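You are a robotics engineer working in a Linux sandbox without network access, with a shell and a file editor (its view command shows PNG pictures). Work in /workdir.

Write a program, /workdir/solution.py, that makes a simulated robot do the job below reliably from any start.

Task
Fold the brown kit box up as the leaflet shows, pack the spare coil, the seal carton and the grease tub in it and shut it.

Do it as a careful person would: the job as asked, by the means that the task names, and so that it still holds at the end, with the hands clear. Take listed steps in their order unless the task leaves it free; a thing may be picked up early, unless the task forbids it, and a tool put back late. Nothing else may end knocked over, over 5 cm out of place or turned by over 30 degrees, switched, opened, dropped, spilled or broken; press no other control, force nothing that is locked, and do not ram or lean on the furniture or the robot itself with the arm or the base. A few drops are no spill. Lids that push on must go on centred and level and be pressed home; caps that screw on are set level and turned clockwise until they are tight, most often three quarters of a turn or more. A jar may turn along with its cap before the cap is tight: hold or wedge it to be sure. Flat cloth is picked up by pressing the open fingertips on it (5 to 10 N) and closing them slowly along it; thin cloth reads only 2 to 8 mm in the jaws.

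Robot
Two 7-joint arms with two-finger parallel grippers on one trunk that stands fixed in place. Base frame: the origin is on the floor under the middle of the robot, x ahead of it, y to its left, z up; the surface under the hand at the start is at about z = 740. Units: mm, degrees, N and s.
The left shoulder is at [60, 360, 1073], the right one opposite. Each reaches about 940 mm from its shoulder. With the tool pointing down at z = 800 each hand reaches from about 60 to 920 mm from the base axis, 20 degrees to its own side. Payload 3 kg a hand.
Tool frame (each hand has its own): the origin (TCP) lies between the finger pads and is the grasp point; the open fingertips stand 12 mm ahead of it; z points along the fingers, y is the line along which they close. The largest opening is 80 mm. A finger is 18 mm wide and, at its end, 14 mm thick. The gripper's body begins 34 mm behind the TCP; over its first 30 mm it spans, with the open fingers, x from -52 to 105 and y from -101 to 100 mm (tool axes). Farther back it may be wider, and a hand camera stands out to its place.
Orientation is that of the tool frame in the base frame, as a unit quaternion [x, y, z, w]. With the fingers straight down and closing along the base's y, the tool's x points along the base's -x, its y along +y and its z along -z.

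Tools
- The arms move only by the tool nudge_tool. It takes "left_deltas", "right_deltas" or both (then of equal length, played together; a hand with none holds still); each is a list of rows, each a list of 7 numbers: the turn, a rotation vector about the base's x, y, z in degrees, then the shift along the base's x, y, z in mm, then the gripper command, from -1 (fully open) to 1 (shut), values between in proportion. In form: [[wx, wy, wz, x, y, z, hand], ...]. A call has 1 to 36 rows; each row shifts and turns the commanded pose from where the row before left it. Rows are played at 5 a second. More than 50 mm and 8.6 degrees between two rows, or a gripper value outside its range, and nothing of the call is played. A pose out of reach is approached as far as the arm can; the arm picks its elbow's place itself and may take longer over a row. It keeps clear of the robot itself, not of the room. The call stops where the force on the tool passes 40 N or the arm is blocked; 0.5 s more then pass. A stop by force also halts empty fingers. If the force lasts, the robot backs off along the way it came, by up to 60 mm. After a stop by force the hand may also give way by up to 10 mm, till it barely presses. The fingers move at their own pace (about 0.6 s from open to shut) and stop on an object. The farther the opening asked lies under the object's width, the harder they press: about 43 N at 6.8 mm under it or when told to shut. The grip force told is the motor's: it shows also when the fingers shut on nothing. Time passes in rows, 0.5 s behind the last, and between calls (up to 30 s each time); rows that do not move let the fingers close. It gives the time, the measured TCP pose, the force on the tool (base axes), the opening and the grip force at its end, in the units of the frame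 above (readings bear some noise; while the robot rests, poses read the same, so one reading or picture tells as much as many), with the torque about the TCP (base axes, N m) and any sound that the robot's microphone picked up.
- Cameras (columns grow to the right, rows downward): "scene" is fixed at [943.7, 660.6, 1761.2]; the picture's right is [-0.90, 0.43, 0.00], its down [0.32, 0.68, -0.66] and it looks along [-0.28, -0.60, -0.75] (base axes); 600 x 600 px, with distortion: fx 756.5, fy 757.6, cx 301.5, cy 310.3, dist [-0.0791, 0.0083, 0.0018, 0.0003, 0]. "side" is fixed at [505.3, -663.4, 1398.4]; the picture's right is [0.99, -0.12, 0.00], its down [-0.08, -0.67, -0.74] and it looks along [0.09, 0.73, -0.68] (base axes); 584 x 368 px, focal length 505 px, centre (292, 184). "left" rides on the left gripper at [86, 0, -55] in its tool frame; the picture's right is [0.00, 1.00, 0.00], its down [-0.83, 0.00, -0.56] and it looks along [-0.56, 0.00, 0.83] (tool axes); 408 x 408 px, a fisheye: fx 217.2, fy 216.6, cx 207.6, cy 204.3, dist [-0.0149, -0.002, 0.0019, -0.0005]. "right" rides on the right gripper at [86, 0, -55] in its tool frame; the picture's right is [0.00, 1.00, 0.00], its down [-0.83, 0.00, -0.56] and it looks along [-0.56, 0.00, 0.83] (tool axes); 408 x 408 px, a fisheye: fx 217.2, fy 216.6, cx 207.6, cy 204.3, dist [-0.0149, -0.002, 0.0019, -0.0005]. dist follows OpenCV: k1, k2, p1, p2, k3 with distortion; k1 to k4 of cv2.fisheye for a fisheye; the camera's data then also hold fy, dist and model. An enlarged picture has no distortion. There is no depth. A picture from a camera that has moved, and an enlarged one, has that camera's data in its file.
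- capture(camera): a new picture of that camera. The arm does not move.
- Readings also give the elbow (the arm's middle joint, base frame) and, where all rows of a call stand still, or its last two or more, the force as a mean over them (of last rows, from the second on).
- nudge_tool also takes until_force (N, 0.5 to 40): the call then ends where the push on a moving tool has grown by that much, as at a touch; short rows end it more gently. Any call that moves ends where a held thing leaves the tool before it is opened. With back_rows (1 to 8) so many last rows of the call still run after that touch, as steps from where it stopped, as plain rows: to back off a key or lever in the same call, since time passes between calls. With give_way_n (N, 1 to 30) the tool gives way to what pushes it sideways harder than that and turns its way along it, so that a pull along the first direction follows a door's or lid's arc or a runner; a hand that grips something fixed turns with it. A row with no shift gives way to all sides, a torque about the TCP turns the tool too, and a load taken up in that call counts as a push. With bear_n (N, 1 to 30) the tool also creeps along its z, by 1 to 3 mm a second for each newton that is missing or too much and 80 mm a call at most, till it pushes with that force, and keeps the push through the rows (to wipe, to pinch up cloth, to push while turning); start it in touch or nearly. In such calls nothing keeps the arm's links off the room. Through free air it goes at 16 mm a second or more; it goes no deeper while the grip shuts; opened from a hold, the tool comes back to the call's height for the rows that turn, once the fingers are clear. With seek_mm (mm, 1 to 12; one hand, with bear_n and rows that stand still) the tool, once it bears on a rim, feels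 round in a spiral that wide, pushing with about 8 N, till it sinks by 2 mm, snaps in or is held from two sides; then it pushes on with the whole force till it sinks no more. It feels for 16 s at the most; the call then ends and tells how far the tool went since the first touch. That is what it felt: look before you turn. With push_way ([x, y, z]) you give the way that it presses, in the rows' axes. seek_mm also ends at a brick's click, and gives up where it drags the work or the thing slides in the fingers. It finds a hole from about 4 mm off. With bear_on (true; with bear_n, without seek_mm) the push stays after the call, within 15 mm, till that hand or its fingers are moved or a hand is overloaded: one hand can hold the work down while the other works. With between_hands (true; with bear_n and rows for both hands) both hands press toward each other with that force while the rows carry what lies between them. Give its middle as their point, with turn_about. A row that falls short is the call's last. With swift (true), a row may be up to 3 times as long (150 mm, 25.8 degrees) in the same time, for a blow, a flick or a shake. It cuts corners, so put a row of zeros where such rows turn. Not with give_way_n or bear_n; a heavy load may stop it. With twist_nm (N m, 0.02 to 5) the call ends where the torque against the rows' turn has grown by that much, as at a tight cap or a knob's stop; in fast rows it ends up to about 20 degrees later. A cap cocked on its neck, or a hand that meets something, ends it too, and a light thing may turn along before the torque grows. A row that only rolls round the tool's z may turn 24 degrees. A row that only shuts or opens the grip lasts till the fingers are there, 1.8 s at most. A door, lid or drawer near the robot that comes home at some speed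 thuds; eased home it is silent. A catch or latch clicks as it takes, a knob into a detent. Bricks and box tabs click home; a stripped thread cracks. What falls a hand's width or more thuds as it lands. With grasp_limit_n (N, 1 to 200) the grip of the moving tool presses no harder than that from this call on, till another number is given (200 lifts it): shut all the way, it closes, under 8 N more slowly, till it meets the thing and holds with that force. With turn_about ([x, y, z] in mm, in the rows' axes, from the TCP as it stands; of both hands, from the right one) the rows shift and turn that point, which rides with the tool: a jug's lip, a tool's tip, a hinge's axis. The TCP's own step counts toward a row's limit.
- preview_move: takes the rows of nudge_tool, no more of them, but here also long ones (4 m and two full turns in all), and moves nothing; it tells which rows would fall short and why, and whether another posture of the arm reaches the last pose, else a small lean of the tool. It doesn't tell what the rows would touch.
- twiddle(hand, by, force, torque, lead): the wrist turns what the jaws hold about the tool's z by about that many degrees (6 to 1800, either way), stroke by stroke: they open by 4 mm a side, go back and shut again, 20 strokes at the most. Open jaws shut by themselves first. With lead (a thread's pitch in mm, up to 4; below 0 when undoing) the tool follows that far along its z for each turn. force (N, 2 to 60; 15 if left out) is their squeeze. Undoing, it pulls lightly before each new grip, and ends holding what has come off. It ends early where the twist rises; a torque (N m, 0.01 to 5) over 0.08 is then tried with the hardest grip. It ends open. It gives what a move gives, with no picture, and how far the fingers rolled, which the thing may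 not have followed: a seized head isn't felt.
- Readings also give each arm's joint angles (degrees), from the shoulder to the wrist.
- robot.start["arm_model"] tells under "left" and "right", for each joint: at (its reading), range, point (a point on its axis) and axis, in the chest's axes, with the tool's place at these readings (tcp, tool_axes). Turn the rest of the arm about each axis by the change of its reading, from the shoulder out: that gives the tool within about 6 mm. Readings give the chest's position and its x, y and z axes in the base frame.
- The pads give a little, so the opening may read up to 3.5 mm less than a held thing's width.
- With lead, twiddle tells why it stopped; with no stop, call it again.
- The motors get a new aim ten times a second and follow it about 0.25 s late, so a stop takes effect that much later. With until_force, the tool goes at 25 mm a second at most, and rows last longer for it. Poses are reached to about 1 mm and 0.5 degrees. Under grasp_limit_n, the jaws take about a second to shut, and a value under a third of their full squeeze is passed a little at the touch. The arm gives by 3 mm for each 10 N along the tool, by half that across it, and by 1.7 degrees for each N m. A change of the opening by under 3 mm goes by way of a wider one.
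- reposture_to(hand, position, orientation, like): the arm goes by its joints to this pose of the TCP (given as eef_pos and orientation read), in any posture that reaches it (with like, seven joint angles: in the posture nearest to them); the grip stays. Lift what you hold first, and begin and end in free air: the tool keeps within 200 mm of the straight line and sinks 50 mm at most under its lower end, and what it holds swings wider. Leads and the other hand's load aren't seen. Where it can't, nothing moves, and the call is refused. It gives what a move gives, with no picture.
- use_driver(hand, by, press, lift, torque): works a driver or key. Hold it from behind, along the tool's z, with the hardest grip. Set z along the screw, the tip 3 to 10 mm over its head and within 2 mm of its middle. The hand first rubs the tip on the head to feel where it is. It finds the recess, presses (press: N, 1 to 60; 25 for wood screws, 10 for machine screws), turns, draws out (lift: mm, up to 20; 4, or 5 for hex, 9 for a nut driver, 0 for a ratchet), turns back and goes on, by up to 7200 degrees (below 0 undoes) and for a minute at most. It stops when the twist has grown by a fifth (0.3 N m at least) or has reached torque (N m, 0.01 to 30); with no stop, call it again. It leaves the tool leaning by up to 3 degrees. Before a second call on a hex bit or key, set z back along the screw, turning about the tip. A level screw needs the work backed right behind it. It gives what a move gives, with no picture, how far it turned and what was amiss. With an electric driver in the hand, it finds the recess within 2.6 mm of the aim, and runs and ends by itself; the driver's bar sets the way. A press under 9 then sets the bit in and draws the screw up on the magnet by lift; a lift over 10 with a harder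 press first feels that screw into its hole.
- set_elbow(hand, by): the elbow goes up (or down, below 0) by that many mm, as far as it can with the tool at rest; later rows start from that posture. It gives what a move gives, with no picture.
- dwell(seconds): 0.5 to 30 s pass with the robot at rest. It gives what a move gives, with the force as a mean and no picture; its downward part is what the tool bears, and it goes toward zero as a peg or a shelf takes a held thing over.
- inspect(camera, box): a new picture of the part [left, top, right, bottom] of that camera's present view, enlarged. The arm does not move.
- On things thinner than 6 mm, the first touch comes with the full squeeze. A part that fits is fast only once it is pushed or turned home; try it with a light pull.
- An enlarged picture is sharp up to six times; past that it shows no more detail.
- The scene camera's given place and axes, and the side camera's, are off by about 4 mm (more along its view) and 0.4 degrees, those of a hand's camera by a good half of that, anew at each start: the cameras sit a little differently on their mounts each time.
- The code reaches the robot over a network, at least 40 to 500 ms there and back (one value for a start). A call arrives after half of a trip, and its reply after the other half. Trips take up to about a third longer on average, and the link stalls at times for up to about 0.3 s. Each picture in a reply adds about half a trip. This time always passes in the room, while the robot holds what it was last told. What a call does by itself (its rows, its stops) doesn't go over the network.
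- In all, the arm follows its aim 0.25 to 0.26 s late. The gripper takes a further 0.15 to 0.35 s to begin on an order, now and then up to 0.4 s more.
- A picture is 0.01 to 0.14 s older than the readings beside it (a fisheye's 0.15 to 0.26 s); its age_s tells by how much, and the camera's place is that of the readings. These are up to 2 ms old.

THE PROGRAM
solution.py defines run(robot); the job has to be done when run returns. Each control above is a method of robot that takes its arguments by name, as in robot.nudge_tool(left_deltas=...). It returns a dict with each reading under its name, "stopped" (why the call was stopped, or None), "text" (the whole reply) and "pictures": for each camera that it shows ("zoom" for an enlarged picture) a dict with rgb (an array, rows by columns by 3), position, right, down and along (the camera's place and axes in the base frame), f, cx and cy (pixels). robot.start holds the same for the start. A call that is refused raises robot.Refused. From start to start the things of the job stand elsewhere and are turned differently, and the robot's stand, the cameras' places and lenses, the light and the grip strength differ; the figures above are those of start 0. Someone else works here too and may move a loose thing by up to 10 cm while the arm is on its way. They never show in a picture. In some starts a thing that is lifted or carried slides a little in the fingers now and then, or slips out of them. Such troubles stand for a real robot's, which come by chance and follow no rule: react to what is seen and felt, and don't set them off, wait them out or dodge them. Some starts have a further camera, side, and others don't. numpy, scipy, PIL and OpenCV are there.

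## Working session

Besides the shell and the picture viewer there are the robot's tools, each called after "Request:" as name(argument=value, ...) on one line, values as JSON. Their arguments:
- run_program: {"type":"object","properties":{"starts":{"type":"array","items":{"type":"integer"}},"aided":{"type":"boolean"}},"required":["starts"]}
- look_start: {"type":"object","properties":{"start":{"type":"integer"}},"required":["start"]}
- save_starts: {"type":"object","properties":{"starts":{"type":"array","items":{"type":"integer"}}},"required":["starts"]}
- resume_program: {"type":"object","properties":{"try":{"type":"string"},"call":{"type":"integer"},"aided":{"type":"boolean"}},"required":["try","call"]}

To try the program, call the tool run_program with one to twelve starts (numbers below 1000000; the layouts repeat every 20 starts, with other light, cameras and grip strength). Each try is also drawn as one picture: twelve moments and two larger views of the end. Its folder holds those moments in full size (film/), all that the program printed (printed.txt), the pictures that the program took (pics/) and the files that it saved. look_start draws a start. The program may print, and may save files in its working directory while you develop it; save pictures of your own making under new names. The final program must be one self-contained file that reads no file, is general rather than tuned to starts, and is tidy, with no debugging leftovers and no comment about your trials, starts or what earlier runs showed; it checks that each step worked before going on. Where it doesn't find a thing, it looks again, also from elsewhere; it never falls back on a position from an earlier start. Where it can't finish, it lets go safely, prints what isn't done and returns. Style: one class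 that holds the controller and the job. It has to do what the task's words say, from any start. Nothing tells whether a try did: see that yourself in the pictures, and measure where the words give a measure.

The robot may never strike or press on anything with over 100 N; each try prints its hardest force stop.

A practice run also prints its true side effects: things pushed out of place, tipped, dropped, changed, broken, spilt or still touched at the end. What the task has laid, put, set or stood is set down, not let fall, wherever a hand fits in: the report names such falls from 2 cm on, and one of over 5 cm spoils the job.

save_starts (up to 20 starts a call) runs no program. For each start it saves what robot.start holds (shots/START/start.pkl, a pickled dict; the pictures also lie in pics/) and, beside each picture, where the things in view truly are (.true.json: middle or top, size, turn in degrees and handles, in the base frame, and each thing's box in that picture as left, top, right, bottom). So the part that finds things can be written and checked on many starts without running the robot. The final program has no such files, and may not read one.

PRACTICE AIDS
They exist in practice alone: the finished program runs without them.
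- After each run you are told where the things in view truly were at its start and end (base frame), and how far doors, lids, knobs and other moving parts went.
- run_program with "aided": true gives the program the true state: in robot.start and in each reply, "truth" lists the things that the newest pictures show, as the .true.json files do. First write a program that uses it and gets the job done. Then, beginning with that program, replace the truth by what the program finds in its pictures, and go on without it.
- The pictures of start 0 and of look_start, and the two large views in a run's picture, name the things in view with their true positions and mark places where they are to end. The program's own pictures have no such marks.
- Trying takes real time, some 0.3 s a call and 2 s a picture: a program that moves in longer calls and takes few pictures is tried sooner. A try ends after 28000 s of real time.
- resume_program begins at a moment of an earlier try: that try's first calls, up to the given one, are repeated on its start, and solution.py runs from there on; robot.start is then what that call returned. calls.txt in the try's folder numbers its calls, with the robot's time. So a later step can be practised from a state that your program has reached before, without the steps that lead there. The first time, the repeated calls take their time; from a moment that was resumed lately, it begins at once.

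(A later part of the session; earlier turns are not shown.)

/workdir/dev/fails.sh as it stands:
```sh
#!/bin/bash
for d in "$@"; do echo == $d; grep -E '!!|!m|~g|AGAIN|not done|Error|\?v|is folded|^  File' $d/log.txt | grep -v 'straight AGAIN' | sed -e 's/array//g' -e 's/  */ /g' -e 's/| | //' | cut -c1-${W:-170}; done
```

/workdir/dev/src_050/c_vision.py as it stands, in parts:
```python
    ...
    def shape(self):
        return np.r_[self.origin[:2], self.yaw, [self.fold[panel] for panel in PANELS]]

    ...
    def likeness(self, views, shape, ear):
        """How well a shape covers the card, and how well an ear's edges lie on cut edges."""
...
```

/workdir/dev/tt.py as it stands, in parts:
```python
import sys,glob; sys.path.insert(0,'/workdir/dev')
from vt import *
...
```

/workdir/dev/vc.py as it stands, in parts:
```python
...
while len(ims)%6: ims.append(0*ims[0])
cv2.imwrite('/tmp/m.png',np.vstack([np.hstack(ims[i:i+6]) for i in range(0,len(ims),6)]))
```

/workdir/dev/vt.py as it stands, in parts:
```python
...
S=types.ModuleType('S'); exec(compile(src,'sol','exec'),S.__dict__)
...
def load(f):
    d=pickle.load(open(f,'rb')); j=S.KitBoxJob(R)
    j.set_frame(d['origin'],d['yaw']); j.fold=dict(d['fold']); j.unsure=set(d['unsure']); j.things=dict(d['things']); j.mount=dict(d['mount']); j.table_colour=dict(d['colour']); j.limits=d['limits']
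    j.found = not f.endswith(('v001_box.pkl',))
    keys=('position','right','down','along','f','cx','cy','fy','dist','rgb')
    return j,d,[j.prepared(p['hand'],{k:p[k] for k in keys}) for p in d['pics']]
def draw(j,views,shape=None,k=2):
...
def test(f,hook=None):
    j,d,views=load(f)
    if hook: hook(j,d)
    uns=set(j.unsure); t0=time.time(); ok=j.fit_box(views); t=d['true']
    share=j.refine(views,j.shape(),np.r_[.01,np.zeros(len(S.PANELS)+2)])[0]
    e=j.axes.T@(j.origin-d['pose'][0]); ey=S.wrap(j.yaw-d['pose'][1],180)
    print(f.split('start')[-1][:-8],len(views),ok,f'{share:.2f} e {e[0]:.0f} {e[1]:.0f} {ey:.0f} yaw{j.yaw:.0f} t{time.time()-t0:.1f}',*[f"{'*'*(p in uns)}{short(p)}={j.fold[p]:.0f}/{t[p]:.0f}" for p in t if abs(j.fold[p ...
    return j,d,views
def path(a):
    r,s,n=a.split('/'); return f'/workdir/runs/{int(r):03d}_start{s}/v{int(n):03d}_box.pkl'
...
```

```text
truly, at the start (base frame, mm): brown kit box middle [458.0, -85.0, 741.0], turned -102.0 degrees; spare coil middle [360.0, 112.0, 754.0], turned 30.0 degrees; brown kit box inside top [459.0, -85.0, 743.0], turned -102.0 degrees; seal carton middle [637.0, 60.0, 753.0], turned 18.0 degrees; grease tub middle [516.0, -310.0, 754.0], turned 111.0 degrees; lifting eye middle [588.0, 257.0, 773.0], turned -90.0 degrees; sprue bush middle [528.0, 257.0, 761.0], turned -90.0 degrees; return spring middle [588.0, 317.0, 769.0], turned -90.0 degrees; brown kit box right back ear middle [524.0, -205.0, 741.0], turned to 0.0 degrees (shut 90.0, open 0.0); brown kit box right side middle [436.0, -186.0, 741.0], turned to 0.0 degrees (shut 90.0, open 0.0); guide pillar middle [528.0, 317.0, 761.0], turned -90.0 degrees; brown kit box left back ear middle [567.0, -3.0, 741.0], turned to 0.0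 degrees (shut 90.0, open 0.0); pin holder middle [558.0, 317.0, 754.0], turned -90.0 degrees; brown kit box left side middle [479.0, 16.0, 741.0], turned to 0.0 degrees (shut 90.0, open 0.0); locating ring middle [438.0, 252.0, 745.0], turned 90.0 degrees; brown kit box right lid wing middle [613.0, -214.0, 741.0], turned to 0.0 degrees (shut 90.0, open 0.0)
truly, at the end (base frame, mm): brown kit box middle [428.0, -59.0, 741.0], turned -90.0 degrees; spare coil middle [465.0, -26.0, 757.0], turned -90.0 degrees; brown kit box inside top [429.0, -59.0, 743.0], turned -90.0 degrees; seal carton middle [403.0, -59.0, 756.0], turned -90.0 degrees; grease tub middle [462.0, -91.0, 756.0], turned 112.0 degrees; brown kit box right lid wing middle [433.0, -134.0, 767.0], turned to 96.2 degrees (shut 90.0, open 0.0); brown kit box right side middle [428.0, -141.0, 763.0], turned to 89.4 degrees (shut 90.0, open 0.0); brown kit box right back ear middle [494.0, -116.0, 763.0], turned to 89.3 degrees (shut 90.0, open 0.0); sprue bush middle [528.0, 257.0, 761.0], turned -90.0 degrees; brown kit box lid middle [435.0, -59.0, 783.0], turned to 94.3 degrees (shut 90.0, open 0.0); brown kit box right front ear middle [362.0, -114.0, 763.0], turned to 89.5 degrees (shut 90.0, open 0.0); lifting eye middle [588.0, 257.0, 773.0], turned -90.0 degrees; core insert middle [438.0, 315.0, 751.0], turned -90.0 degrees; brown kit box back wall middle [498.0, -59.0, 763.0], turned to 87.2 degrees (shut 90.0, open 0.0); locating ring middle [438.0, 252.0, 745.0], turned 90.0 degrees; brown kit box wall top middle [362.0, -59.0, 785.0], turned to 85.9 degrees (shut 90.0, open 0.0)
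truly, parts that move: brown kit box right back ear turns from 90 (shut) to 0 (open) degrees: 0 at the start, -57.7 to 143.9 on the way, 89.3 at the end; brown kit box right side turns from 90 (shut) to 0 (open) degrees: 0 at the start, 0 to 154.2 on the way, 89.4 at the end; brown kit box left back ear turns from 90 (shut) to 0 (open) degrees: 0 at the start, -58.9 to 146.7 on the way, 89.3 at the end; brown kit box left side turns from 90 (shut) to 0 (open) degrees: 0 at the start, -0.1 to 154.6 on the way, 89.6 at the end; brown kit box right lid wing turns from 90 (shut) to 0 (open) degrees: 0 at the start, 0 to 163.6 on the way, 96.2 at the end; brown kit box back wall turns from 90 (shut) to 0 (open) degrees: -0 at the start, -1.9 to 90.6 on the way, 87.2 at the end; brown kit box right front ear turns from 90 (shut) to 0 (open) degrees: -0 at the start, -57.7 to 146 on the way, 89.5 at the end; brown kit box left front ear turns from 90 (shut) to 0 (open) degrees: -0 at the start, -59 to 148.8 on the way, 89.5 at the end

start 247: the program ran to its end; ended at 1485 s after 1086 calls; force stops 0; side effects: none; picture: runs/051_start247/film.png
truly, at the start (base frame, mm): brown kit box middle [469.0, 36.0, 741.0], turned -83.0 degrees; spare coil middle [591.0, 187.0, 754.0], turned -26.0 degrees; brown kit box inside top [471.0, 36.0, 743.0], turned -83.0 degrees; seal carton middle [377.0, 203.0, 753.0], turned -110.0 degrees; grease tub middle [458.0, -159.0, 754.0], turned 169.0 degrees; lifting eye middle [588.0, 307.0, 773.0], turned -90.0 degrees; sprue bush middle [528.0, 307.0, 761.0], turned -90.0 degrees; return spring middle [588.0, 367.0, 769.0], turned -90.0 degrees; guide pillar middle [528.0, 367.0, 761.0], turned -90.0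 degrees; pin holder middle [558.0, 367.0, 754.0], turned -90.0 degrees; return spring middle [588.0, 427.0, 769.0], turned -90.0 degrees; guide pillar middle [528.0, 427.0, 761.0], turned -90.0 degrees; locating ring middle [438.0, 302.0, 745.0], turned 90.0 degrees; core insert middle [438.0, 365.0, 751.0], turned -90.0 degrees; core insert middle [438.0, 427.0, 751.0], turned -90.0 degrees; brown kit box left back ear middle [546.0, 149.0, 741.0], turned to 0.0 degrees (shut 90.0, open 0.0)
truly, at the end (base frame, mm): brown kit box middle [425.0, -8.0, 741.0], turned -91.0 degrees; spare coil middle [466.0, 27.0, 757.0], turned -91.0 degrees; brown kit box inside top [427.0, -8.0, 743.0], turned -91.0 degrees; seal carton middle [402.0, -6.0, 756.0], turned -91.0 degrees; grease tub middle [459.0, -41.0, 756.0], turned 78.0 degrees; brown kit box right lid wing middle [429.0, -84.0, 766.0], turned to 93.9 degrees (shut 90.0, open 0.0); brown kit box right side middle [424.0, -90.0, 763.0], turned to 89.6 degrees (shut 90.0, open 0.0); brown kit box right back ear middle [490.0, -67.0, 763.0], turned to 89.4 degrees (shut 90.0, open 0.0); sprue bush middle [528.0, 307.0, 761.0], turned -90.0 degrees; brown kit box lid middle [432.0, -8.0, 782.0], turned to 95.1 degrees (shut 90.0, open 0.0); brown kit box right front ear middle [359.0, -62.0, 763.0], turned to 89.5 degrees (shut 90.0, open 0.0); lifting eye middle [588.0, 307.0, 773.0], turned -90.0 degrees; brown kit box back wall middle [495.0, -9.0, 763.0], turned to 87.2 degrees (shut 90.0, open 0.0); guide pillar middle [528.0, 367.0, 761.0], turned -90.0 degrees; locating ring middle [438.0, 302.0, 745.0], turned 90.0 degrees; brown kit box wall top middle [359.0, -7.0, 785.0], turned to 85.6 degrees (shut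 90.0, open 0.0)
truly, parts that move: brown kit box left back ear turns from 90 (shut) to 0 (open) degrees: 0 at the start, -55.4 to 143.9 on the way, 89.3 at the end; brown kit box left side turns from 90 (shut) to 0 (open) degrees: 0 at the start, 0 to 153.5 on the way, 89.7 at the end; brown kit box right side turns from 90 (shut) to 0 (open) degrees: 0 at the start, 0 to 155.9 on the way, 89.6 at the end; brown kit box left front ear turns from 90 (shut) to 0 (open) degrees: -0 at the start, -55.4 to 151.7 on the way, 89.5 at the end; brown kit box right front ear turns from 90 (shut) to 0 (open) degrees: -0 at the start, -63.3 to 149.4 on the way, 89.5 at the end; brown kit box right back ear turns from 90 (shut) to 0 (open) degrees: 0 at the start, -63.3 to 145.5 on the way, 89.4 at the end; brown kit box front wall turns from 90 (shut) to 0 (open) degrees: -0 at the start, -0.1 to 90.6 on the way, 89.3 at the end; brown kit box wall top turns from 90 (shut) to 0 (open) degrees: -0 at the start, -0 to 97.8 on the way, 85.6 at the end

start 249: the program ran to its end; ended at 1381 s after 985 calls; force stops 0; side effects: none; picture: runs/051_start249/film.png
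truly, at the start (base frame, mm): brown kit box middle [448.0, -30.0, 741.0], turned -119.0 degrees; spare coil middle [700.0, 80.0, 754.0], turned -46.0 degrees; brown kit box inside top [450.0, -31.0, 743.0], turned -119.0 degrees; seal carton middle [676.0, 196.0, 753.0], turned 65.0 degrees; grease tub middle [482.0, -263.0, 754.0], turned 146.0 degrees; brown kit box right lid wing middle [561.0, -198.0, 741.0], turned to 0.0 degrees (shut 90.0, open 0.0); brown kit box right back ear middle [478.0, -164.0, 741.0], turned to 0.0 degrees (shut 90.0, open 0.0); lifting eye middle [638.0, 357.0, 773.0], turned -90.0 degrees; sprue bush middle [578.0, 357.0, 761.0], turned -90.0 degrees; return spring middle [638.0, 417.0, 769.0], turned -90.0 degrees; brown kit box right side middle [399.0, -121.0, 741.0], turned to 0.0 degrees (shut 90.0, open 0.0); guide pillar middle [578.0, 417.0, 761.0], turned -90.0 degrees; brown kit box lid middle [603.0, -115.0, 741.0], turned to -0.0 degrees (shut 90.0, open 0.0); locating ring middle [488.0, 352.0, 745.0], turned 90.0 degrees; pin holder middle [608.0, 417.0, 754.0], turned -90.0 degrees; brown kit box back wall middle [528.0, -74.0, 741.0], turned to -0.0 degrees (shut 90.0, open 0.0)
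truly, at the end (base frame, mm): brown kit box middle [429.0, 3.0, 741.0], turned -91.0 degrees; spare coil middle [461.0, 37.0, 757.0], turned 90.0 degrees; brown kit box inside top [431.0, 2.0, 743.0], turned -91.0 degrees; seal carton middle [406.0, 4.0, 756.0], turned 89.0 degrees; grease tub middle [463.0, -31.0, 756.0], turned 145.0 degrees; brown kit box right lid wing middle [433.0, -73.0, 767.0], turned to 94.9 degrees (shut 90.0, open 0.0); brown kit box right side middle [428.0, -79.0, 763.0], turned to 89.7 degrees (shut 90.0, open 0.0); brown kit box right back ear middle [495.0, -55.0, 763.0], turned to 89.3 degrees (shut 90.0, open 0.0); brown kit box lid middle [437.0, 2.0, 783.0], turned to 94.3 degrees (shut 90.0, open 0.0); brown kit box right front ear middle [363.0, -51.0, 763.0], turned to 89.5 degrees (shut 90.0, open 0.0); brown kit box back wall middle [500.0, 2.0, 763.0], turned to 87.2 degrees (shut 90.0, open 0.0); brown kit box wall top middle [363.0, 3.0, 785.0], turned to 83.5 degrees (shut 90.0, open 0.0); locating ring middle [488.0, 352.0, 745.0], turned 90.0 degrees; sprue bush middle [578.0, 357.0, 761.0], turned -90.0 degrees; brown kit box lid flap middle [372.0, 3.0, 764.0], turned to 85.3 degrees (shut 90.0, open 0.0); brown kit box inner wall middle [367.0, 3.0, 764.0], turned to 95.5 degrees (shut 90.0, open 0.0)
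truly, parts that move: brown kit box right lid wing turns from 90 (shut) to 0 (open) degrees: 0 at the start, 0 to 162.3 on the way, 94.9 at the end; brown kit box right back ear turns from 90 (shut) to 0 (open) degrees: 0 at the start, -65.8 to 147.7 on the way, 89.3 at the end; brown kit box right side turns from 90 (shut) to 0 (open) degrees: 0 at the start, 0 to 156.7 on the way, 89.7 at the end; brown kit box lid turns from 90 (shut) to 0 (open) degrees: -0 at the start, -0.4 to 94.3 on the way, 94.3 at the end; brown kit box back wall turns from 90 (shut) to 0 (open) degrees: -0 at the start, -1.6 to 90.6 on the way, 87.2 at the end; brown kit box left front ear turns from 90 (shut) to 0 (open) degrees: -0 at the start, -62.4 to 153 on the way, 89.5 at the end; brown kit box left side turns from 90 (shut) to 0 (open) degrees: 0 at the start, 0 to 155.6 on the way, 89.9 at the end; brown kit box lid flap turns from 90 (shut) to 0 (open) degrees: 0 at the start, 0 to 103.6 on the way, 85.3 at the end

start 254: the program ran to its end; ended at 1408 s after 1120 calls; force stops 0; side effects: none; picture: runs/051_start254/film.png
truly, at the start (base frame, mm): brown kit box middle [589.0, 61.0, 741.0], turned -110.0 degrees; spare coil middle [456.0, 232.0, 754.0], turned -113.0 degrees; brown kit box inside top [591.0, 60.0, 743.0], turned -110.0 degrees; seal carton middle [533.0, 322.0, 753.0], turned -36.0 degrees; grease tub middle [526.0, -262.0, 754.0], turned 34.0 degrees; sprue bush middle [628.0, 407.0, 761.0], turned -90.0 degrees; brown kit box left front ear middle [538.0, 189.0, 741.0], turned to -0.0 degrees (shut 90.0, open 0.0); locating ring middle [538.0, 402.0, 745.0], turned 90.0 degrees; lifting eye middle [688.0, 407.0, 773.0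], turned -90.0 degrees; brown kit box left side middle [625.0, 157.0, 741.0], turned to 0.0 degrees (shut 90.0, open 0.0); guide pillar middle [628.0, 467.0, 761.0], turned -90.0 degrees; core insert middle [538.0, 465.0, 751.0], turned -90.0 degrees; return spring middle [688.0, 467.0, 769.0], turned -90.0 degrees; spacer block middle [443.0, 457.0, 757.0], turned -90.0 degrees; pin holder middle [658.0, 467.0, 754.0], turned -90.0 degrees; brown kit box front wall middle [504.0, 92.0, 741.0], turned to -0.0 degrees (shut 90.0, open 0.0)
truly, at the end (base frame, mm): brown kit box middle [443.0, 4.0, 741.0], turned -90.0 degrees; spare coil middle [474.0, 37.0, 757.0], turned 90.0 degrees; seal carton middle [417.0, 3.0, 756.0], turned -90.0 degrees; brown kit box right side middle [443.0, -78.0, 763.0], turned to 89.6 degrees (shut 90.0, open 0.0); brown kit box lid middle [450.0, 4.0, 782.0], turned to 95.0 degrees (shut 90.0, open 0.0); brown kit box back wall middle [513.0, 4.0, 763.0], turned to 87.2 degrees (shut 90.0, open 0.0); brown kit box wall top middle [377.0, 4.0, 785.0], turned to 84.5 degrees (shut 90.0, open 0.0); brown kit box lid flap middle [385.0, 4.0, 762.0], turned to 84.5 degrees (shut 90.0, open 0.0); brown kit box inner wall middle [381.0, 4.0, 764.0], turned to 94.5 degrees (shut 90.0, open 0.0); brown kit box front wall middle [373.0, 4.0, 763.0], turned to 89.3 degrees (shut 90.0, open 0.0); locating ring middle [538.0, 402.0, 745.0], turned 90.0 degrees; brown kit box left back ear middle [509.0, 61.0, 763.0], turned to 89.3 degrees (shut 90.0, open 0.0); spacer block middle [443.0, 457.0, 757.0], turned -90.0 degrees; sprue bush middle [628.0, 407.0, 761.0], turned -90.0 degrees; brown kit box left side middle [443.0, 85.0, 763.0],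 turned to 89.8 degrees (shut 90.0, open 0.0); brown kit box left lid wing middle [448.0, 80.0, 766.0], turned to 92.4 degrees (shut 90.0, open 0.0)
truly, parts that move: brown kit box left front ear turns from 90 (shut) to 0 (open) degrees: -0 at the start, -61.8 to 150.8 on the way, 89.5 at the end; brown kit box left side turns from 90 (shut) to 0 (open) degrees: 0 at the start, 0 to 155.4 on the way, 89.8 at the end; brown kit box front wall turns from 90 (shut) to 0 (open) degrees: -0 at the start, -0.1 to 90.6 on the way, 89.3 at the end; brown kit box inner wall turns from 90 (shut) to 0 (open) degrees: 0 at the start, -1.5 to 109 on the way, 94.5 at the end; brown kit box wall top turns from 90 (shut) to 0 (open) degrees: -0 at the start, -0.4 to 97.8 on the way, 84.5 at the end; brown kit box right side turns from 90 (shut) to 0 (open) degrees: 0 at the start, 0 to 152.3 on the way, 89.6 at the end; brown kit box right front ear turns from 90 (shut) to 0 (open) degrees: -0 at the start, -51.2 to 148.8 on the way, 89.5 at the end; brown kit box right back ear turns from 90 (shut) to 0 (open) degrees: 0 at the start, -51.2 to 147.4 on the way, 89.3 at the end

start 259: the program ran to its end; ended at 1671 s after 1189 calls; force stops 0; side effects: none; picture: runs/051_start259/film.png
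truly, at the start (base frame, mm): brown kit box middle [547.0, -63.0, 741.0], turned -103.0 degrees; spare coil middle [745.0, 145.0, 754.0], turned -26.0 degrees; brown kit box inside top [548.0, -63.0, 743.0], turned -103.0 degrees; seal carton middle [470.0, 219.0, 753.0], turned -147.0 degrees; grease tub middle [506.0, -337.0, 754.0], turned 171.0 degrees; lifting eye middle [688.0, 307.0, 773.0], turned -90.0 degrees; sprue bush middle [628.0, 307.0, 761.0], turned -90.0 degrees; return spring middle [688.0, 367.0, 769.0], turned -90.0 degrees; guide pillar middle [628.0, 367.0, 761.0], turned -90.0 degrees; pin holder middle [658.0, 367.0, 754.0], turned -90.0 degrees; locating ring middle [538.0, 302.0, 745.0], turned 90.0 degrees; return spring middle [688.0, 427.0, 769.0], turned -90.0 degrees; core insert middle [538.0, 365.0, 751.0], turned -90.0 degrees; brown kit box right side middle [524.0, -163.0, 741.0], turned to 0.0 degrees (shut 90.0, open 0.0); guide pillar middle [628.0, 427.0, 761.0], turned -90.0 degrees; brown kit box right front ear middle [434.0, -143.0, 741.0], turned to -0.0 degrees (shut 90.0, open 0.0)
truly, at the end (base frame, mm): brown kit box middle [444.0, -4.0, 741.0], turned -90.0 degrees; spare coil middle [474.0, 29.0, 757.0], turned 90.0 degrees; brown kit box inside top [446.0, -4.0, 743.0], turned -90.0 degrees; seal carton middle [421.0, -4.0, 756.0], turned -90.0 degrees; grease tub middle [477.0, -38.0, 756.0], turned 171.0 degrees; brown kit box right lid wing middle [449.0, -80.0, 766.0], turned to 95.8 degrees (shut 90.0, open 0.0); brown kit box right side middle [444.0, -86.0, 763.0], turned to 89.5 degrees (shut 90.0, open 0.0); brown kit box right back ear middle [510.0, -61.0, 763.0], turned to 89.3 degrees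 (shut 90.0, open 0.0); brown kit box lid middle [451.0, -4.0, 782.0], turned to 94.8 degrees (shut 90.0, open 0.0); brown kit box right front ear middle [378.0, -59.0, 763.0], turned to 89.5 degrees (shut 90.0, open 0.0); brown kit box back wall middle [514.0, -4.0, 763.0], turned to 87.2 degrees (shut 90.0, open 0.0); spacer block middle [443.0, 357.0, 757.0], turned -90.0 degrees; locating ring middle [538.0, 302.0, 745.0], turned 90.0 degrees; brown kit box wall top middle [378.0, -4.0, 785.0], turned to 84.5 degrees (shut 90.0, open 0.0); core insert middle [538.0, 365.0, 751.0], turned -90.0 degrees; brown kit box lid flap middle [386.0, -4.0, 763.0], turned to 84.7 degrees (shut 90.0, open 0.0)
truly, parts that move: brown kit box right side turns from 90 (shut) to 0 (open) degrees: 0 at the start, 0 to 156.2 on the way, 89.5 at the end; brown kit box right front ear turns from 90 (shut) to 0 (open) degrees: -0 at the start, -64.2 to 145.7 on the way, 89.5 at the end; brown kit box right back ear turns from 90 (shut) to 0 (open) degrees: 0 at the start, -64.3 to 145.3 on the way, 89.3 at the end; brown kit box left front ear turns from 90 (shut) to 0 (open) degrees: -0 at the start, -63.4 to 151.3 on the way, 89.5 at the end; brown kit box front wall turns from 90 (shut) to 0 (open) degrees: -0 at the start, -0.1 to 90.6 on the way, 89.3 at the end; brown kit box wall top turns from 90 (shut) to 0 (open) degrees: -0 at the start, -0.1 to 97.9 on the way, 84.5 at the end; brown kit box inner wall turns from 90 (shut) to 0 (open) degrees: 0 at the start, 0 to 109.3 on the way, 94.5 at the end; brown kit box left side turns from 90 (shut) to 0 (open) degrees: 0 at the start, 0 to 156 on the way, 89.7 at the end

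start 258: the program ran to its end; ended at 1783 s after 1142 calls; force stops 0; side effects: none; picture: runs/051_start258/film.png
truly, at the start (base frame, mm): brown kit box middle [707.0, -101.0, 741.0], turned 87.0 degrees; spare coil middle [563.0, 164.0, 754.0], turned -12.0 degrees; brown kit box inside top [705.0, -101.0, 743.0], turned 87.0 degrees; seal carton middle [679.0, 137.0, 753.0], turned 109.0 degrees; grease tub middle [618.0, -287.0, 754.0], turned 105.0 degrees; brown kit box left back ear middle [613.0, -200.0, 741.0], turned to 0.0 degrees (shut 90.0, open 0.0); brown kit box left lid wing middle [524.0, -186.0, 741.0], turned to 0.0 degrees (shut 90.0, open 0.0); brown kit box left side middle [703.0, -204.0, 741.0], turned to 0.0 degrees (shut 90.0, open 0.0); brown kit box back wall middle [616.0, -97.0, 741.0], turned to -0.0 degrees (shut 90.0, open 0.0); brown kit box lid middle [531.0, -93.0, 741.0], turned to 0.0 degrees (shut 90.0, open 0.0); brown kit box left front ear middle [795.0, -208.0, 741.0], turned to -0.0 degrees (shut 90.0, open 0.0); brown kit box lid flap middle [450.0, -90.0, 741.0], turned to 0.0 degrees (shut 90.0, open 0.0); spacer block middle [493.0, 357.0, 757.0], turned -90.0 degrees; locating ring middle [588.0, 302.0, 745.0], turned 90.0 degrees; sprue bush middle [678.0, 307.0, 761.0], turned -90.0 degrees; brown kit box front wall middle [798.0, -105.0, 741.0], turned to -0.0 degrees (shut 90.0, open 0.0)
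truly, at the end (base frame, mm): brown kit box middle [494.0, -7.0, 741.0], turned -90.0 degrees; spare coil middle [523.0, 27.0, 757.0], turned 90.0 degrees; brown kit box inside top [496.0, -7.0, 743.0], turned -90.0 degrees; seal carton middle [470.0, -7.0, 756.0], turned -90.0 degrees; grease tub middle [528.0, -39.0, 756.0], turned 15.0 degrees; brown kit box left lid wing middle [499.0, 70.0, 766.0], turned to 90.9 degrees (shut 90.0, open 0.0); brown kit box left side middle [494.0, 75.0, 763.0], turned to 89.8 degrees (shut 90.0, open 0.0); brown kit box right lid wing middle [499.0, -83.0, 766.0], turned to 95.1 degrees (shut 90.0, open 0.0); brown kit box right side middle [494.0, -89.0, 763.0], turned to 89.5 degrees (shut 90.0, open 0.0); brown kit box left back ear middle [560.0, 50.0, 763.0], turned to 89.3 degrees (shut 90.0, open 0.0); brown kit box right back ear middle [560.0, -64.0, 763.0], turned to 89.3 degrees (shut 90.0, open 0.0); brown kit box lid middle [501.0, -7.0, 782.0], turned to 94.7 degrees (shut 90.0, open 0.0); brown kit box left front ear middle [428.0, 47.0, 763.0], turned to 89.5 degrees (shut 90.0, open 0.0); brown kit box right front ear middle [428.0, -62.0, 763.0], turned to 89.5 degrees (shut 90.0, open 0.0); locating ring middle [588.0, 302.0, 745.0], turned 90.0 degrees; brown kit box back wall middle [564.0, -7.0, 763.0], turned to 87.2 degrees (shut 90.0, open 0.0)
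truly, parts that move: brown kit box left back ear turns from 90 (shut) to 0 (open) degrees: 0 at the start, -60.1 to 147.5 on the way, 89.3 at the end; brown kit box left lid wing turns from 90 (shut) to 0 (open) degrees: 0 at the start, -0.1 to 161.5 on the way, 90.9 at the end; brown kit box left side turns from 90 (shut) to 0 (open) degrees: 0 at the start, 0 to 154.9 on the way, 89.8 at the end; brown kit box back wall turns from 90 (shut) to 0 (open) degrees: -0 at the start, -2.3 to 90.6 on the way, 87.2 at the end; brown kit box lid turns from 90 (shut) to 0 (open) degrees: 0 at the start, -0.3 to 94.7 on the way, 94.7 at the end; brown kit box left front ear turns from 90 (shut) to 0 (open) degrees: -0 at the start, -60.1 to 152.6 on the way, 89.5 at the end; brown kit box lid flap turns from 90 (shut) to 0 (open) degrees: 0 at the start, 0 to 103.9 on the way, 84.8 at the end; brown kit box front wall turns from 90 (shut) to 0 (open) degrees: -0 at the start, -0.1 to 90.6 on the way, 89.3 at the end

start 251: the program ran to its end; ended at 1586 s after 1193 calls; force stops 0; side effects: none; picture: runs/051_start251/film.png
truly, at the start (base frame, mm): brown kit box middle [622.0, -6.0, 741.0], turned -156.0 degrees; spare coil middle [424.0, 155.0, 754.0], turned -179.0 degrees; brown kit box inside top [622.0, -8.0, 743.0], turned -156.0 degrees; seal carton middle [663.0, 307.0, 753.0], turned 137.0 degrees; grease tub middle [458.0, -99.0, 754.0], turned -92.0 degrees; locating ring middle [538.0, 402.0, 745.0], turned 90.0 degrees; spacer block middle [443.0, 457.0, 757.0], turned -90.0 degrees; sprue bush middle [628.0, 407.0, 761.0], turned -90.0 degrees; core insert middle [538.0, 465.0, 751.0], turned -90.0 degrees; guide pillar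 middle [628.0, 467.0, 761.0], turned -90.0 degrees; lifting eye middle [688.0, 407.0, 773.0], turned -90.0 degrees; spacer block middle [443.0, 527.0, 757.0], turned -90.0 degrees; core insert middle [538.0, 527.0, 751.0], turned -90.0 degrees; pin holder middle [658.0, 467.0, 754.0], turned -90.0 degrees; return spring middle [688.0, 467.0, 769.0], turned -90.0 degrees; guide pillar middle [628.0, 527.0, 761.0], turned -90.0 degrees
truly, at the end (base frame, mm): brown kit box middle [445.0, -3.0, 741.0], turned -90.0 degrees; spare coil middle [487.0, 32.0, 757.0], turned -91.0 degrees; brown kit box inside top [447.0, -3.0, 743.0], turned -90.0 degrees; seal carton middle [421.0, -3.0, 756.0], turned 90.0 degrees; grease tub middle [480.0, -35.0, 756.0], turned 178.0 degrees; brown kit box right lid wing middle [450.0, -79.0, 766.0], turned to 94.0 degrees (shut 90.0, open 0.0); brown kit box right side middle [445.0, -85.0, 763.0], turned to 89.6 degrees (shut 90.0, open 0.0); brown kit box right back ear middle [511.0, -61.0, 763.0], turned to 89.4 degrees (shut 90.0, open 0.0); brown kit box lid middle [452.0, -3.0, 782.0], turned to 95.1 degrees (shut 90.0, open 0.0); brown kit box right front ear middle [379.0, -58.0, 763.0], turned to 89.5 degrees (shut 90.0, open 0.0); brown kit box back wall middle [515.0, -4.0, 763.0], turned to 87.2 degrees (shut 90.0, open 0.0); brown kit box wall top middle [379.0, -3.0, 785.0], turned to 83.4 degrees (shut 90.0, open 0.0); brown kit box lid flap middle [387.0, -3.0, 762.0], turned to 84.5 degrees (shut 90.0, open 0.0); brown kit box inner wall middle [383.0, -3.0, 764.0], turned to 95.6 degrees (shut 90.0, open 0.0); brown kit box front wall middle [376.0, -3.0, 763.0], turned to 89.3 degrees (shut 90.0, open 0.0);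 locating ring middle [538.0, 402.0, 745.0], turned 90.0 degrees
truly, parts that move: brown kit box right back ear turns from 90 (shut) to 0 (open) degrees: 0 at the start, -56.9 to 145.1 on the way, 89.4 at the end; brown kit box inner wall turns from 90 (shut) to 0 (open) degrees: 0 at the start, -1.3 to 108.8 on the way, 95.6 at the end; brown kit box right lid wing turns from 90 (shut) to 0 (open) degrees: 0 at the start, 0 to 161.4 on the way, 94 at the end; brown kit box wall top turns from 90 (shut) to 0 (open) degrees: -0 at the start, -0.7 to 97.9 on the way, 83.4 at the end; brown kit box right side turns from 90 (shut) to 0 (open) degrees: 0 at the start, 0 to 154 on the way, 89.6 at the end; brown kit box front wall turns from 90 (shut) to 0 (open) degrees: -0 at the start, -0.1 to 90.6 on the way, 89.3 at the end; brown kit box right front ear turns from 90 (shut) to 0 (open) degrees: -0 at the start, -56.9 to 150.1 on the way, 89.5 at the end; brown kit box back wall turns from 90 (shut) to 0 (open) degrees: -0 at the start, -1.4 to 90.6 on the way, 87.2 at the end

start 248: the program ran to its end; ended at 1403 s after 1076 calls; force stops 0; side effects: none; picture: runs/051_start248/film.png
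truly, at the start (base frame, mm): brown kit box middle [548.0, 43.0, 741.0], turned -120.0 degrees; spare coil middle [686.0, 205.0, 754.0], turned 122.0 degrees; brown kit box inside top [550.0, 43.0, 743.0], turned -120.0 degrees; seal carton middle [546.0, 239.0, 753.0], turned 4.0 degrees; grease tub middle [505.0, -140.0, 754.0], turned -63.0 degrees; sprue bush middle [628.0, 357.0, 761.0], turned -90.0 degrees; guide pillar middle [628.0, 417.0, 761.0], turned -90.0 degrees; locating ring middle [538.0, 352.0, 745.0], turned 90.0 degrees; core insert middle [538.0, 415.0, 751.0], turned -90.0 degrees; lifting eye middle [688.0, 357.0, 773.0], turned -90.0 degrees; return spring middle [688.0, 417.0, 769.0], turned -90.0 degrees; guide pillar middle [628.0, 477.0, 761.0], turned -90.0 degrees; spacer block middle [443.0, 407.0, 757.0], turned -90.0 degrees; core insert middle [538.0, 477.0, 751.0], turned -90.0 degrees; pin holder middle [658.0, 417.0, 754.0], turned -90.0 degrees; return spring middle [688.0, 477.0, 769.0], turned -90.0 degrees
truly, at the end (base frame, mm): brown kit box middle [450.0, 4.0, 741.0], turned -90.0 degrees; spare coil middle [481.0, 38.0, 757.0], turned 92.0 degrees; brown kit box inside top [452.0, 4.0, 743.0], turned -90.0 degrees; seal carton middle [429.0, 3.0, 756.0], turned -90.0 degrees; grease tub middle [488.0, -33.0, 756.0], turned -152.0 degrees; brown kit box right lid wing middle [456.0, -72.0, 766.0], turned to 94.6 degrees (shut 90.0, open 0.0); brown kit box right side middle [451.0, -78.0, 763.0], turned to 89.5 degrees (shut 90.0, open 0.0); brown kit box right back ear middle [517.0, -53.0, 763.0], turned to 89.3 degrees (shut 90.0, open 0.0); brown kit box lid middle [457.0, 4.0, 782.0], turned to 94.7 degrees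 (shut 90.0, open 0.0); brown kit box right front ear middle [385.0, -51.0, 763.0], turned to 89.5 degrees (shut 90.0, open 0.0); brown kit box back wall middle [520.0, 5.0, 763.0], turned to 87.2 degrees (shut 90.0, open 0.0); brown kit box wall top middle [384.0, 3.0, 785.0], turned to 83.1 degrees (shut 90.0, open 0.0); locating ring middle [538.0, 352.0, 745.0], turned 90.0 degrees; brown kit box lid flap middle [392.0, 4.0, 763.0], turned to 84.8 degrees (shut 90.0, open 0.0); brown kit box inner wall middle [388.0, 3.0, 764.0], turned to 95.9 degrees (shut 90.0, open 0.0); spacer block middle [443.0, 407.0, 757.0], turned -90.0 degrees
truly, parts that move: brown kit box left front ear turns from 90 (shut) to 0 (open) degrees: -0 at the start, -63.9 to 152 on the way, 89.5 at the end; brown kit box inner wall turns from 90 (shut) to 0 (open) degrees: 0 at the start, -1.5 to 108.6 on the way, 95.9 at the end; brown kit box wall top turns from 90 (shut) to 0 (open) degrees: -0 at the start, -0.7 to 97.7 on the way, 83.1 at the end; brown kit box front wall turns from 90 (shut) to 0 (open) degrees: -0 at the start, -0.1 to 90.6 on the way, 89.3 at the end; brown kit box left side turns from 90 (shut) to 0 (open) degrees: 0 at the start, 0 to 156.2 on the way, 89.5 at the end; brown kit box right back ear turns from 90 (shut) to 0 (open) degrees: 0 at the start, -65.6 to 146.7 on the way, 89.3 at the end; brown kit box right side turns from 90 (shut) to 0 (open) degrees: 0 at the start, 0 to 156.6 on the way, 89.5 at the end; brown kit box right lid wing turns from 90 (shut) to 0 (open) degrees: 0 at the start, 0 to 162.1 on the way, 94.6 at the end

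start 256: the program ran to its end; ended at 2201 s after 1276 calls; force stops 0; side effects: none; picture: runs/051_start256/film.png
truly, at the start (base frame, mm): brown kit box middle [399.0, -71.0, 741.0], turned -125.0 degrees; spare coil middle [670.0, 158.0, 754.0], turned -61.0 degrees; brown kit box inside top [400.0, -72.0, 743.0], turned -125.0 degrees; seal carton middle [581.0, 73.0, 753.0], turned 7.0 degrees; grease tub middle [550.0, -339.0, 754.0], turned 68.0 degrees; brown kit box right lid wing middle [492.0, -250.0, 741.0], turned to 0.0 degrees (shut 90.0, open 0.0); brown kit box lid flap middle [610.0, -218.0, 741.0], turned to 0.0 degrees (shut 90.0, open 0.0); brown kit box lid middle [543.0, -172.0, 741.0], turned to -0.0 degrees (shut 90.0, open 0.0); lifting eye middle [588.0, 307.0, 773.0], turned -90.0 degrees; brown kit box right back ear middle [414.0, -207.0, 741.0], turned to 0.0 degrees (shut 90.0, open 0.0); sprue bush middle [528.0, 307.0, 761.0], turned -90.0 degrees; return spring middle [588.0, 367.0, 769.0], turned -90.0 degrees; brown kit box back wall middle [473.0, -123.0, 741.0], turned to -0.0 degrees (shut 90.0, open 0.0); brown kit box left lid wing middle [599.0, -97.0, 741.0], turned to 0.0 degrees (shut 90.0, open 0.0); guide pillar middle [528.0, 367.0, 761.0], turned -90.0 degrees; pin holder middle [558.0, 367.0, 754.0], turned -90.0 degrees
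truly, at the end (base frame, mm): brown kit box middle [430.0, -14.0, 741.0], turned -90.0 degrees; spare coil middle [459.0, 21.0, 757.0], turned 90.0 degrees; brown kit box inside top [432.0, -14.0, 743.0], turned -90.0 degrees; seal carton middle [404.0, -14.0, 756.0], turned -90.0 degrees; grease tub middle [466.0, -47.0, 756.0], turned -21.0 degrees; brown kit box right lid wing middle [435.0, -90.0, 766.0], turned to 95.9 degrees (shut 90.0, open 0.0); brown kit box right side middle [430.0, -96.0, 763.0], turned to 90.6 degrees (shut 90.0, open 0.0); brown kit box right back ear middle [496.0, -71.0, 763.0], turned to 89.4 degrees (shut 90.0, open 0.0); sprue bush middle [528.0, 307.0, 761.0], turned -90.0 degrees; brown kit box lid middle [437.0, -14.0, 782.0], turned to 94.7 degrees (shut 90.0, open 0.0); brown kit box right front ear middle [364.0, -68.0, 763.0], turned to 89.6 degrees (shut 90.0, open 0.0); lifting eye middle [588.0, 307.0, 773.0], turned -90.0 degrees; brown kit box back wall middle [500.0, -14.0, 763.0], turned to 87.2 degrees (shut 90.0, open 0.0); locating ring middle [438.0, 302.0, 745.0], turned 90.0 degrees; guide pillar middle [528.0, 367.0, 761.0], turned -90.0 degrees; brown kit box wall top middle [364.0, -14.0, 785.0], turned to 84.3 degrees (shut 90.0, open 0.0)
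truly, parts that move: brown kit box right lid wing turns from 90 (shut) to 0 (open) degrees: 0 at the start, -0.1 to 163 on the way, 95.9 at the end; brown kit box lid flap turns from 90 (shut) to 0 (open) degrees: 0 at the start, 0 to 105 on the way, 84.9 at the end; brown kit box lid turns from 90 (shut) to 0 (open) degrees: -0 at the start, -0.6 to 94.7 on the way, 94.7 at the end; brown kit box right back ear turns from 90 (shut) to 0 (open) degrees: 0 at the start, -62.3 to 149.8 on the way, 89.4 at the end; brown kit box back wall turns from 90 (shut) to 0 (open) degrees: -0 at the start, -2.3 to 90.6 on the way, 87.2 at the end; brown kit box left lid wing turns from 90 (shut) to 0 (open) degrees: 0 at the start, -0.1 to 160.4 on the way, 92.1 at the end; brown kit box right side turns from 90 (shut) to 0 (open) degrees: 0 at the start, 0 to 155.6 on the way, 90.6 at the end; brown kit box left back ear turns from 90 (shut) to 0 (open) degrees: 0 at the start, -63.7 to 149.5 on the way, 89.3 at the end
```

```bash
cd /workdir/runs; W=200 ../dev/fails.sh 051_* | grep -v -E '~g .*\[(99|2.), (99|2.)' | cut -c1-190; grep -h reset 051_*/log.txt | wc -l; grep -h reset 051_*/log.txt | awk '{print $NF}' | sort -n | uniq -c | tr '\n' ' '
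```

```text
== 051_start241
583 ## raise the front wall AGAIN @443,-60,-1 sw-2,0 d-0,-0,0 
!! touch 22.5 35.6
1190 !! the seal carton has moved w=80.0,79.5 d-0,0,-0 
1203 ## pack the seal carton AGAIN @431,-62,0 sw-1,1 d-1,0,-0 
The box is folded, packed and shut.
== 051_start242
The box is folded, packed and shut.
== 051_start244
18 !! the spare coil has moved w=79.7,79.9 d-2,-3,-0 
292 ?v v12 n1 0.66 d-1,1,0 ls=3/24
307 ?v v13 n2 0.86 d-0,0,0 ls=3/24 lfe=18/0 lbe=20/0
307 ## fold the left side AGAIN @501,2,1 sw-2,4 d-0,0,0 
384 ?v v14 n1 0.63 d-1,0,0 ls=-5/34
398 ?v v15 n2 0.82 d-0,-1,0 ls=-5/34 lfe=17/0 lbe=28/0
398 ## fold the left side AGAIN @502,2,1 sw-2,4 d-0,-1,0 
474 ?v v16 n1 0.63 d-1,-0,0 ls=-2/36
487 ?v v17 n2 0.81 d-0,-1,0 ls=-1/36 lfe=32/0 lbe=34/0
487 ## fold the left side AGAIN @503,2,1 sw-3,4 d-0,-1,0 
560 ?v v18 n1 0.66 d-1,1,0 ls=-1/37
573 ?v v19 n2 0.81 d-0,-0,0 ls=-1/37 lfe=22/0 lbe=23/0
573 ## fold the left side AGAIN @504,2,1 sw-4,4 d-0,-0,0 
646 ?v v20 n1 0.65 d-2,-0,0 ls=-6/37
660 ?v v21 n2 0.79 d-0,-0,0 ls=-6/37 lfe=20/0 lbe=27/0
The job is not done. Could not fold the left side, nor do what follows it: 5 tries have failed.
== 051_start245
129 !m drag_blank:752 stopped in row 3 (right hand): F at[-44. 118. 5.] [-28. -74. 5.]sw9,6 d-32,23,0 
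1084 !m look:681 out of reachw 3 (row 3: the arm would meet the other arm; short by 25.0 mm and 0.0 degrees)[198. 132. 134.]sw7,-1 d2,-1,-0 R-3,-4,21
1105 ## fold the left wing AGAIN @334,-62,0 sw-3,5 d1,1,-0 
The box is folded, packed and shut.
== 051_start247
84 ## move the spare coil aside AGAIN @469,40,7 sw4,-1 d-1,-4,-0 
661 ## raise the front wall AGAIN @436,-13,0 sw-2,-3 d-0,-0,1 
1327 ## pack the seal carton AGAIN @432,-7,0 sw1,1 d-1,-0,-0 
1480 ?v v49 n2 1.00 d-1,-0,0 bw=87/87 l=93/95 f=87/84 lfe=78/90
The box is folded, packed and shut.
== 051_start248
658 ## raise the front wall AGAIN @504,2,1 sw1,2 d-0,-0,0 
1397 ?v v44 n2 1.00 d-1,-0,-0 bw=86/87 l=93/95 f=43/85
The box is folded, packed and shut.
== 051_start249
The box is folded, packed and shut.
== 051_start251
661 ## raise the front wall AGAIN @501,1,1 sw1,2 d-1,-0,0 
1235 !! the grease tub has moved w=80.1,79.7 d-0,-1,-0 
1248 ## pack the grease tub AGAIN @450,1,0 sw-0,-0 d-0,-1,-0 
!! touch 44.5 43.5
1290 ## move the spare coil aside AGAIN @447,73,2 sw-0,-0 d-1,-1,-0 
1335 ## set the tray down AGAIN @447,73,2 sw-1,0 d-1,-1,-0 
1360 ## pack the grease tub AGAIN @450,-1,0 sw0,-0 d-1,-0,-0 
The box is folded, packed and shut.
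== 051_start254
283 ## fold the left side AGAIN @501,-2,-1 sw-2,4 d-0,1,-0 
662 ## raise the front wall AGAIN @504,-4,-0 sw1,2 d0,0,0 
The box is folded, packed and shut.
== 051_start256
852 ## raise the front wall AGAIN @434,-9,1 sw-2,-3 d1,1,0 
1536 ## fold the flap AGAIN @337,-6,-0 sw-3,-2 d0,0,0 
!! gap grease tub [ -1. 225. 44. 58. 8.]
1760 !! a finger lands on the grease tub w=79.9,57.7 d0,1,-0 R1,-1,5
1774 ## move the grease tub aside AGAIN @430,-7,0 sw-1,-0 d-0,-0,-0 
!! gap grease tub [ 0. 225. 44. 58. 8.]
1791 !! a finger lands on the grease tub w=79.9,57.9 d9,-5,-0 R-0,1,3
1804 ## move the grease tub aside AGAIN @439,-13,-0 sw-1,0 d0,0,0 
!! gap grease tub [ -3. 225. 44. 58. 8.]
!! touch 29.3 0.0
1871 ## pack the grease tub AGAIN @439,-14,-0 sw-0,3 d0,1,0 
1943 !! the spare coil has slipped out w=0.2,79.8 d0,0,0 
1958 ## pack the spare coil AGAIN @438,-19,-0 sw-1,0 d0,0,0 
The box is folded, packed and shut.
== 051_start258
966 ~g raise_front:890 right [20, 16, 99] [-129. -52. 66.] sw2,2
The box is folded, packed and shut.
== 051_start259
449 ## fold the left front ear AGAIN @506,-11,-0 sw2,0 d0,-1,0 
505 ## fold the left front ear AGAIN @511,-14,0 sw1,0 d0,-1,-0 
559 ## fold the left front ear AGAIN @515,-17,0 sw0,1 d0,-0,-0 
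787 ~g lift_edge:776 right [20, 16, 99] [-150. -52. 60.] sw0,8
790 ~g lift_edge:779 right [99, 16, 99] [-179. -52. 60.] sw0,7
823 ~g raise_front:890 right [12, 8, 99] [-129. -53. 65.] sw0,8
826 ~g raise_front:892 right [99, 16, 99] [-182. -53. 65.] sw0,7
829 ~g release:414 right [99, 16, 99] [-182. -53. 98.] sw0,2
1295 ## fold the flap AGAIN @376,-3,-1 sw-6,-4 d1,-0,-0 
The box is folded, packed and shut.
95
     46 -3      21 -2      26 -1       2 0 
```

```bash
cd /workdir; cat > /tmp/t.py <<'E'
import sys; sys.path.insert(0,'/workdir/dev')
from vt import *
ims=[]
for a in ('51/244/12','51/244/13','51/244/14'):
    j,d,v=test(path(a)); ims+=draw(j,v)
    j,d,v=load(path(a)); sh=j.shape(); k=3+list(S.PANELS).index('left side'); print(sh[k],j.unsure)
    o=[]
    for x in range(-6,70,6): sh[k]=x; o.append(round(j.likeness(v,sh,None)))
    print(np.array(o)-max(o))
cv2.imwrite('/tmp/m.png',np.vstack([np.hstack(ims[:2]),np.hstack(ims[2:4])]))
E
python3 /tmp/t.py; grep -n -B1 -A14 '## fold the left front ear @' runs/051_start259/log.txt | cut -c1-150; grep -A7 -E '## (move the spare coil aside|pack the seal carton) @' runs/051_start247/log.txt | cut -c1-150
```

```text
244/v012 1 True 0.66 e 1 -1 -0 yaw1 t8.1 *ls=3/24
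22.0 {'left side'}
[  -30     0   -19   -91  -202  -382  -610  -860 -1144 -1431 -1687 -1684 -1683]
244/v013 2 True 0.86 e 0 -0 -0 yaw1 t18.0 *lfe=18/0 ls=3/24 *lbe=20/0
2.6015900383840163 {'left back ear', 'left front ear'}
[ -169   -61    -3     0   -41  -193  -436  -728 -1032 -1357 -1617 -1616 -1618]
244/v014 1 True 0.63 e 1 -0 -0 yaw1 t7.8 lfe=18/0 *ls=-5/34 lbe=20/0
22.0 {'left side'}
[    0   -24   -82  -195  -354  -563  -801 -1058 -1307 -1541 -1725 -1726 -1726]
48-395    v13 n2 0.98 d-0,-1,0 lbe=85/85
49:395 ## fold the left front ear @498,-8,-0 sw3,0 | | d-0,-1,0 
50-414    v14 n1 0.87 d-0,-1,0
51-432 fold_ear:843 | lfe=66 ls=92 | d-0,-1,0 R-5,-2,20
52-436 fold_ear:844 | lfe=86 | d7,-4,0 R-1,-0,3
53-438 fold_ear:849 | lfe=48 ls=89 | d7,-4,0 R0,1,3
54-449    v15 n2 0.99 d0,-1,0 lfe=48/48
55-449 ## fold the left front ear AGAIN @506,-11,-0 sw2,0 | | d0,-1,0 
56-470    v16 n1 0.87 d-1,0,0
57-488 fold_ear:843 | lfe=68 | d0,0,0 R-5,-2,19
58-491 fold_ear:844 | lfe=89 ls=92 | d4,-4,0 R-0,0,3
59-494 fold_ear:849 | lfe=49 | d4,-4,0 R-1,-0,3
60-505    v17 n2 0.99 d0,-1,-0 lfe=48/49
61-505 ## fold the left front ear AGAIN @511,-14,0 sw1,0 | | d0,-1,-0 
62-524    v18 n1 0.87 d-0,0,-0
63-542 fold_ear:843 | lfe=69 ls=88 | d-0,0,-0 R-4,0,17
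45 ## move the spare coil aside @469,40,7 sw0,-1 | | d-1,-4,-0 
56    v5 spare coil False (array([591.1, 184.6]), 63) ([591.0, 187.0, 754.0], -26.0, 0)
60    v6 spare coil False (array([587.9, 183.3]), 66) ([591.0, 187.0, 754.0], -26.0, 0)
touch 8.3 35.8
84    v7 n2 0.83 d-1,-4,-0
84 ## move the spare coil aside AGAIN @469,40,7 sw4,-1 | | d-1,-4,-0 
96    v8 spare coil False (array([495.5, 213.2]), 90) ([495.0, 216.0, 754.0], 0.0, 0)
100    v9 spare coil False (array([498.6, 219.8]), 105) ([495.0, 216.0, 754.0], 0.0, 0)
--
1292 ## pack the seal carton @432,-6,-0 sw3,1 | | d-1,-1,0 
1299    v43 seal carton False (array([378.1, 206.1]), 250) ([377.0, 203.0, 753.0], -110.0, 0)
1302    v44 seal carton False (array([376.9, 205. ]), 250) ([377.0, 203.0, 753.0], -110.0, 0)
touch 8.3 39.4
1327    v45 n2 0.95 d-1,-0,-0
1327 ## pack the seal carton AGAIN @432,-7,0 sw1,1 | | d-1,-0,-0 
1334    v46 seal carton False (array([408.5, 206.5]), 360) ([407.0, 205.0, 753.0], -180.0, 0)
1338    v47 seal carton False (array([408.5, 205.8]), 180) ([407.0, 205.0, 753.0], -180.0, 0)
```

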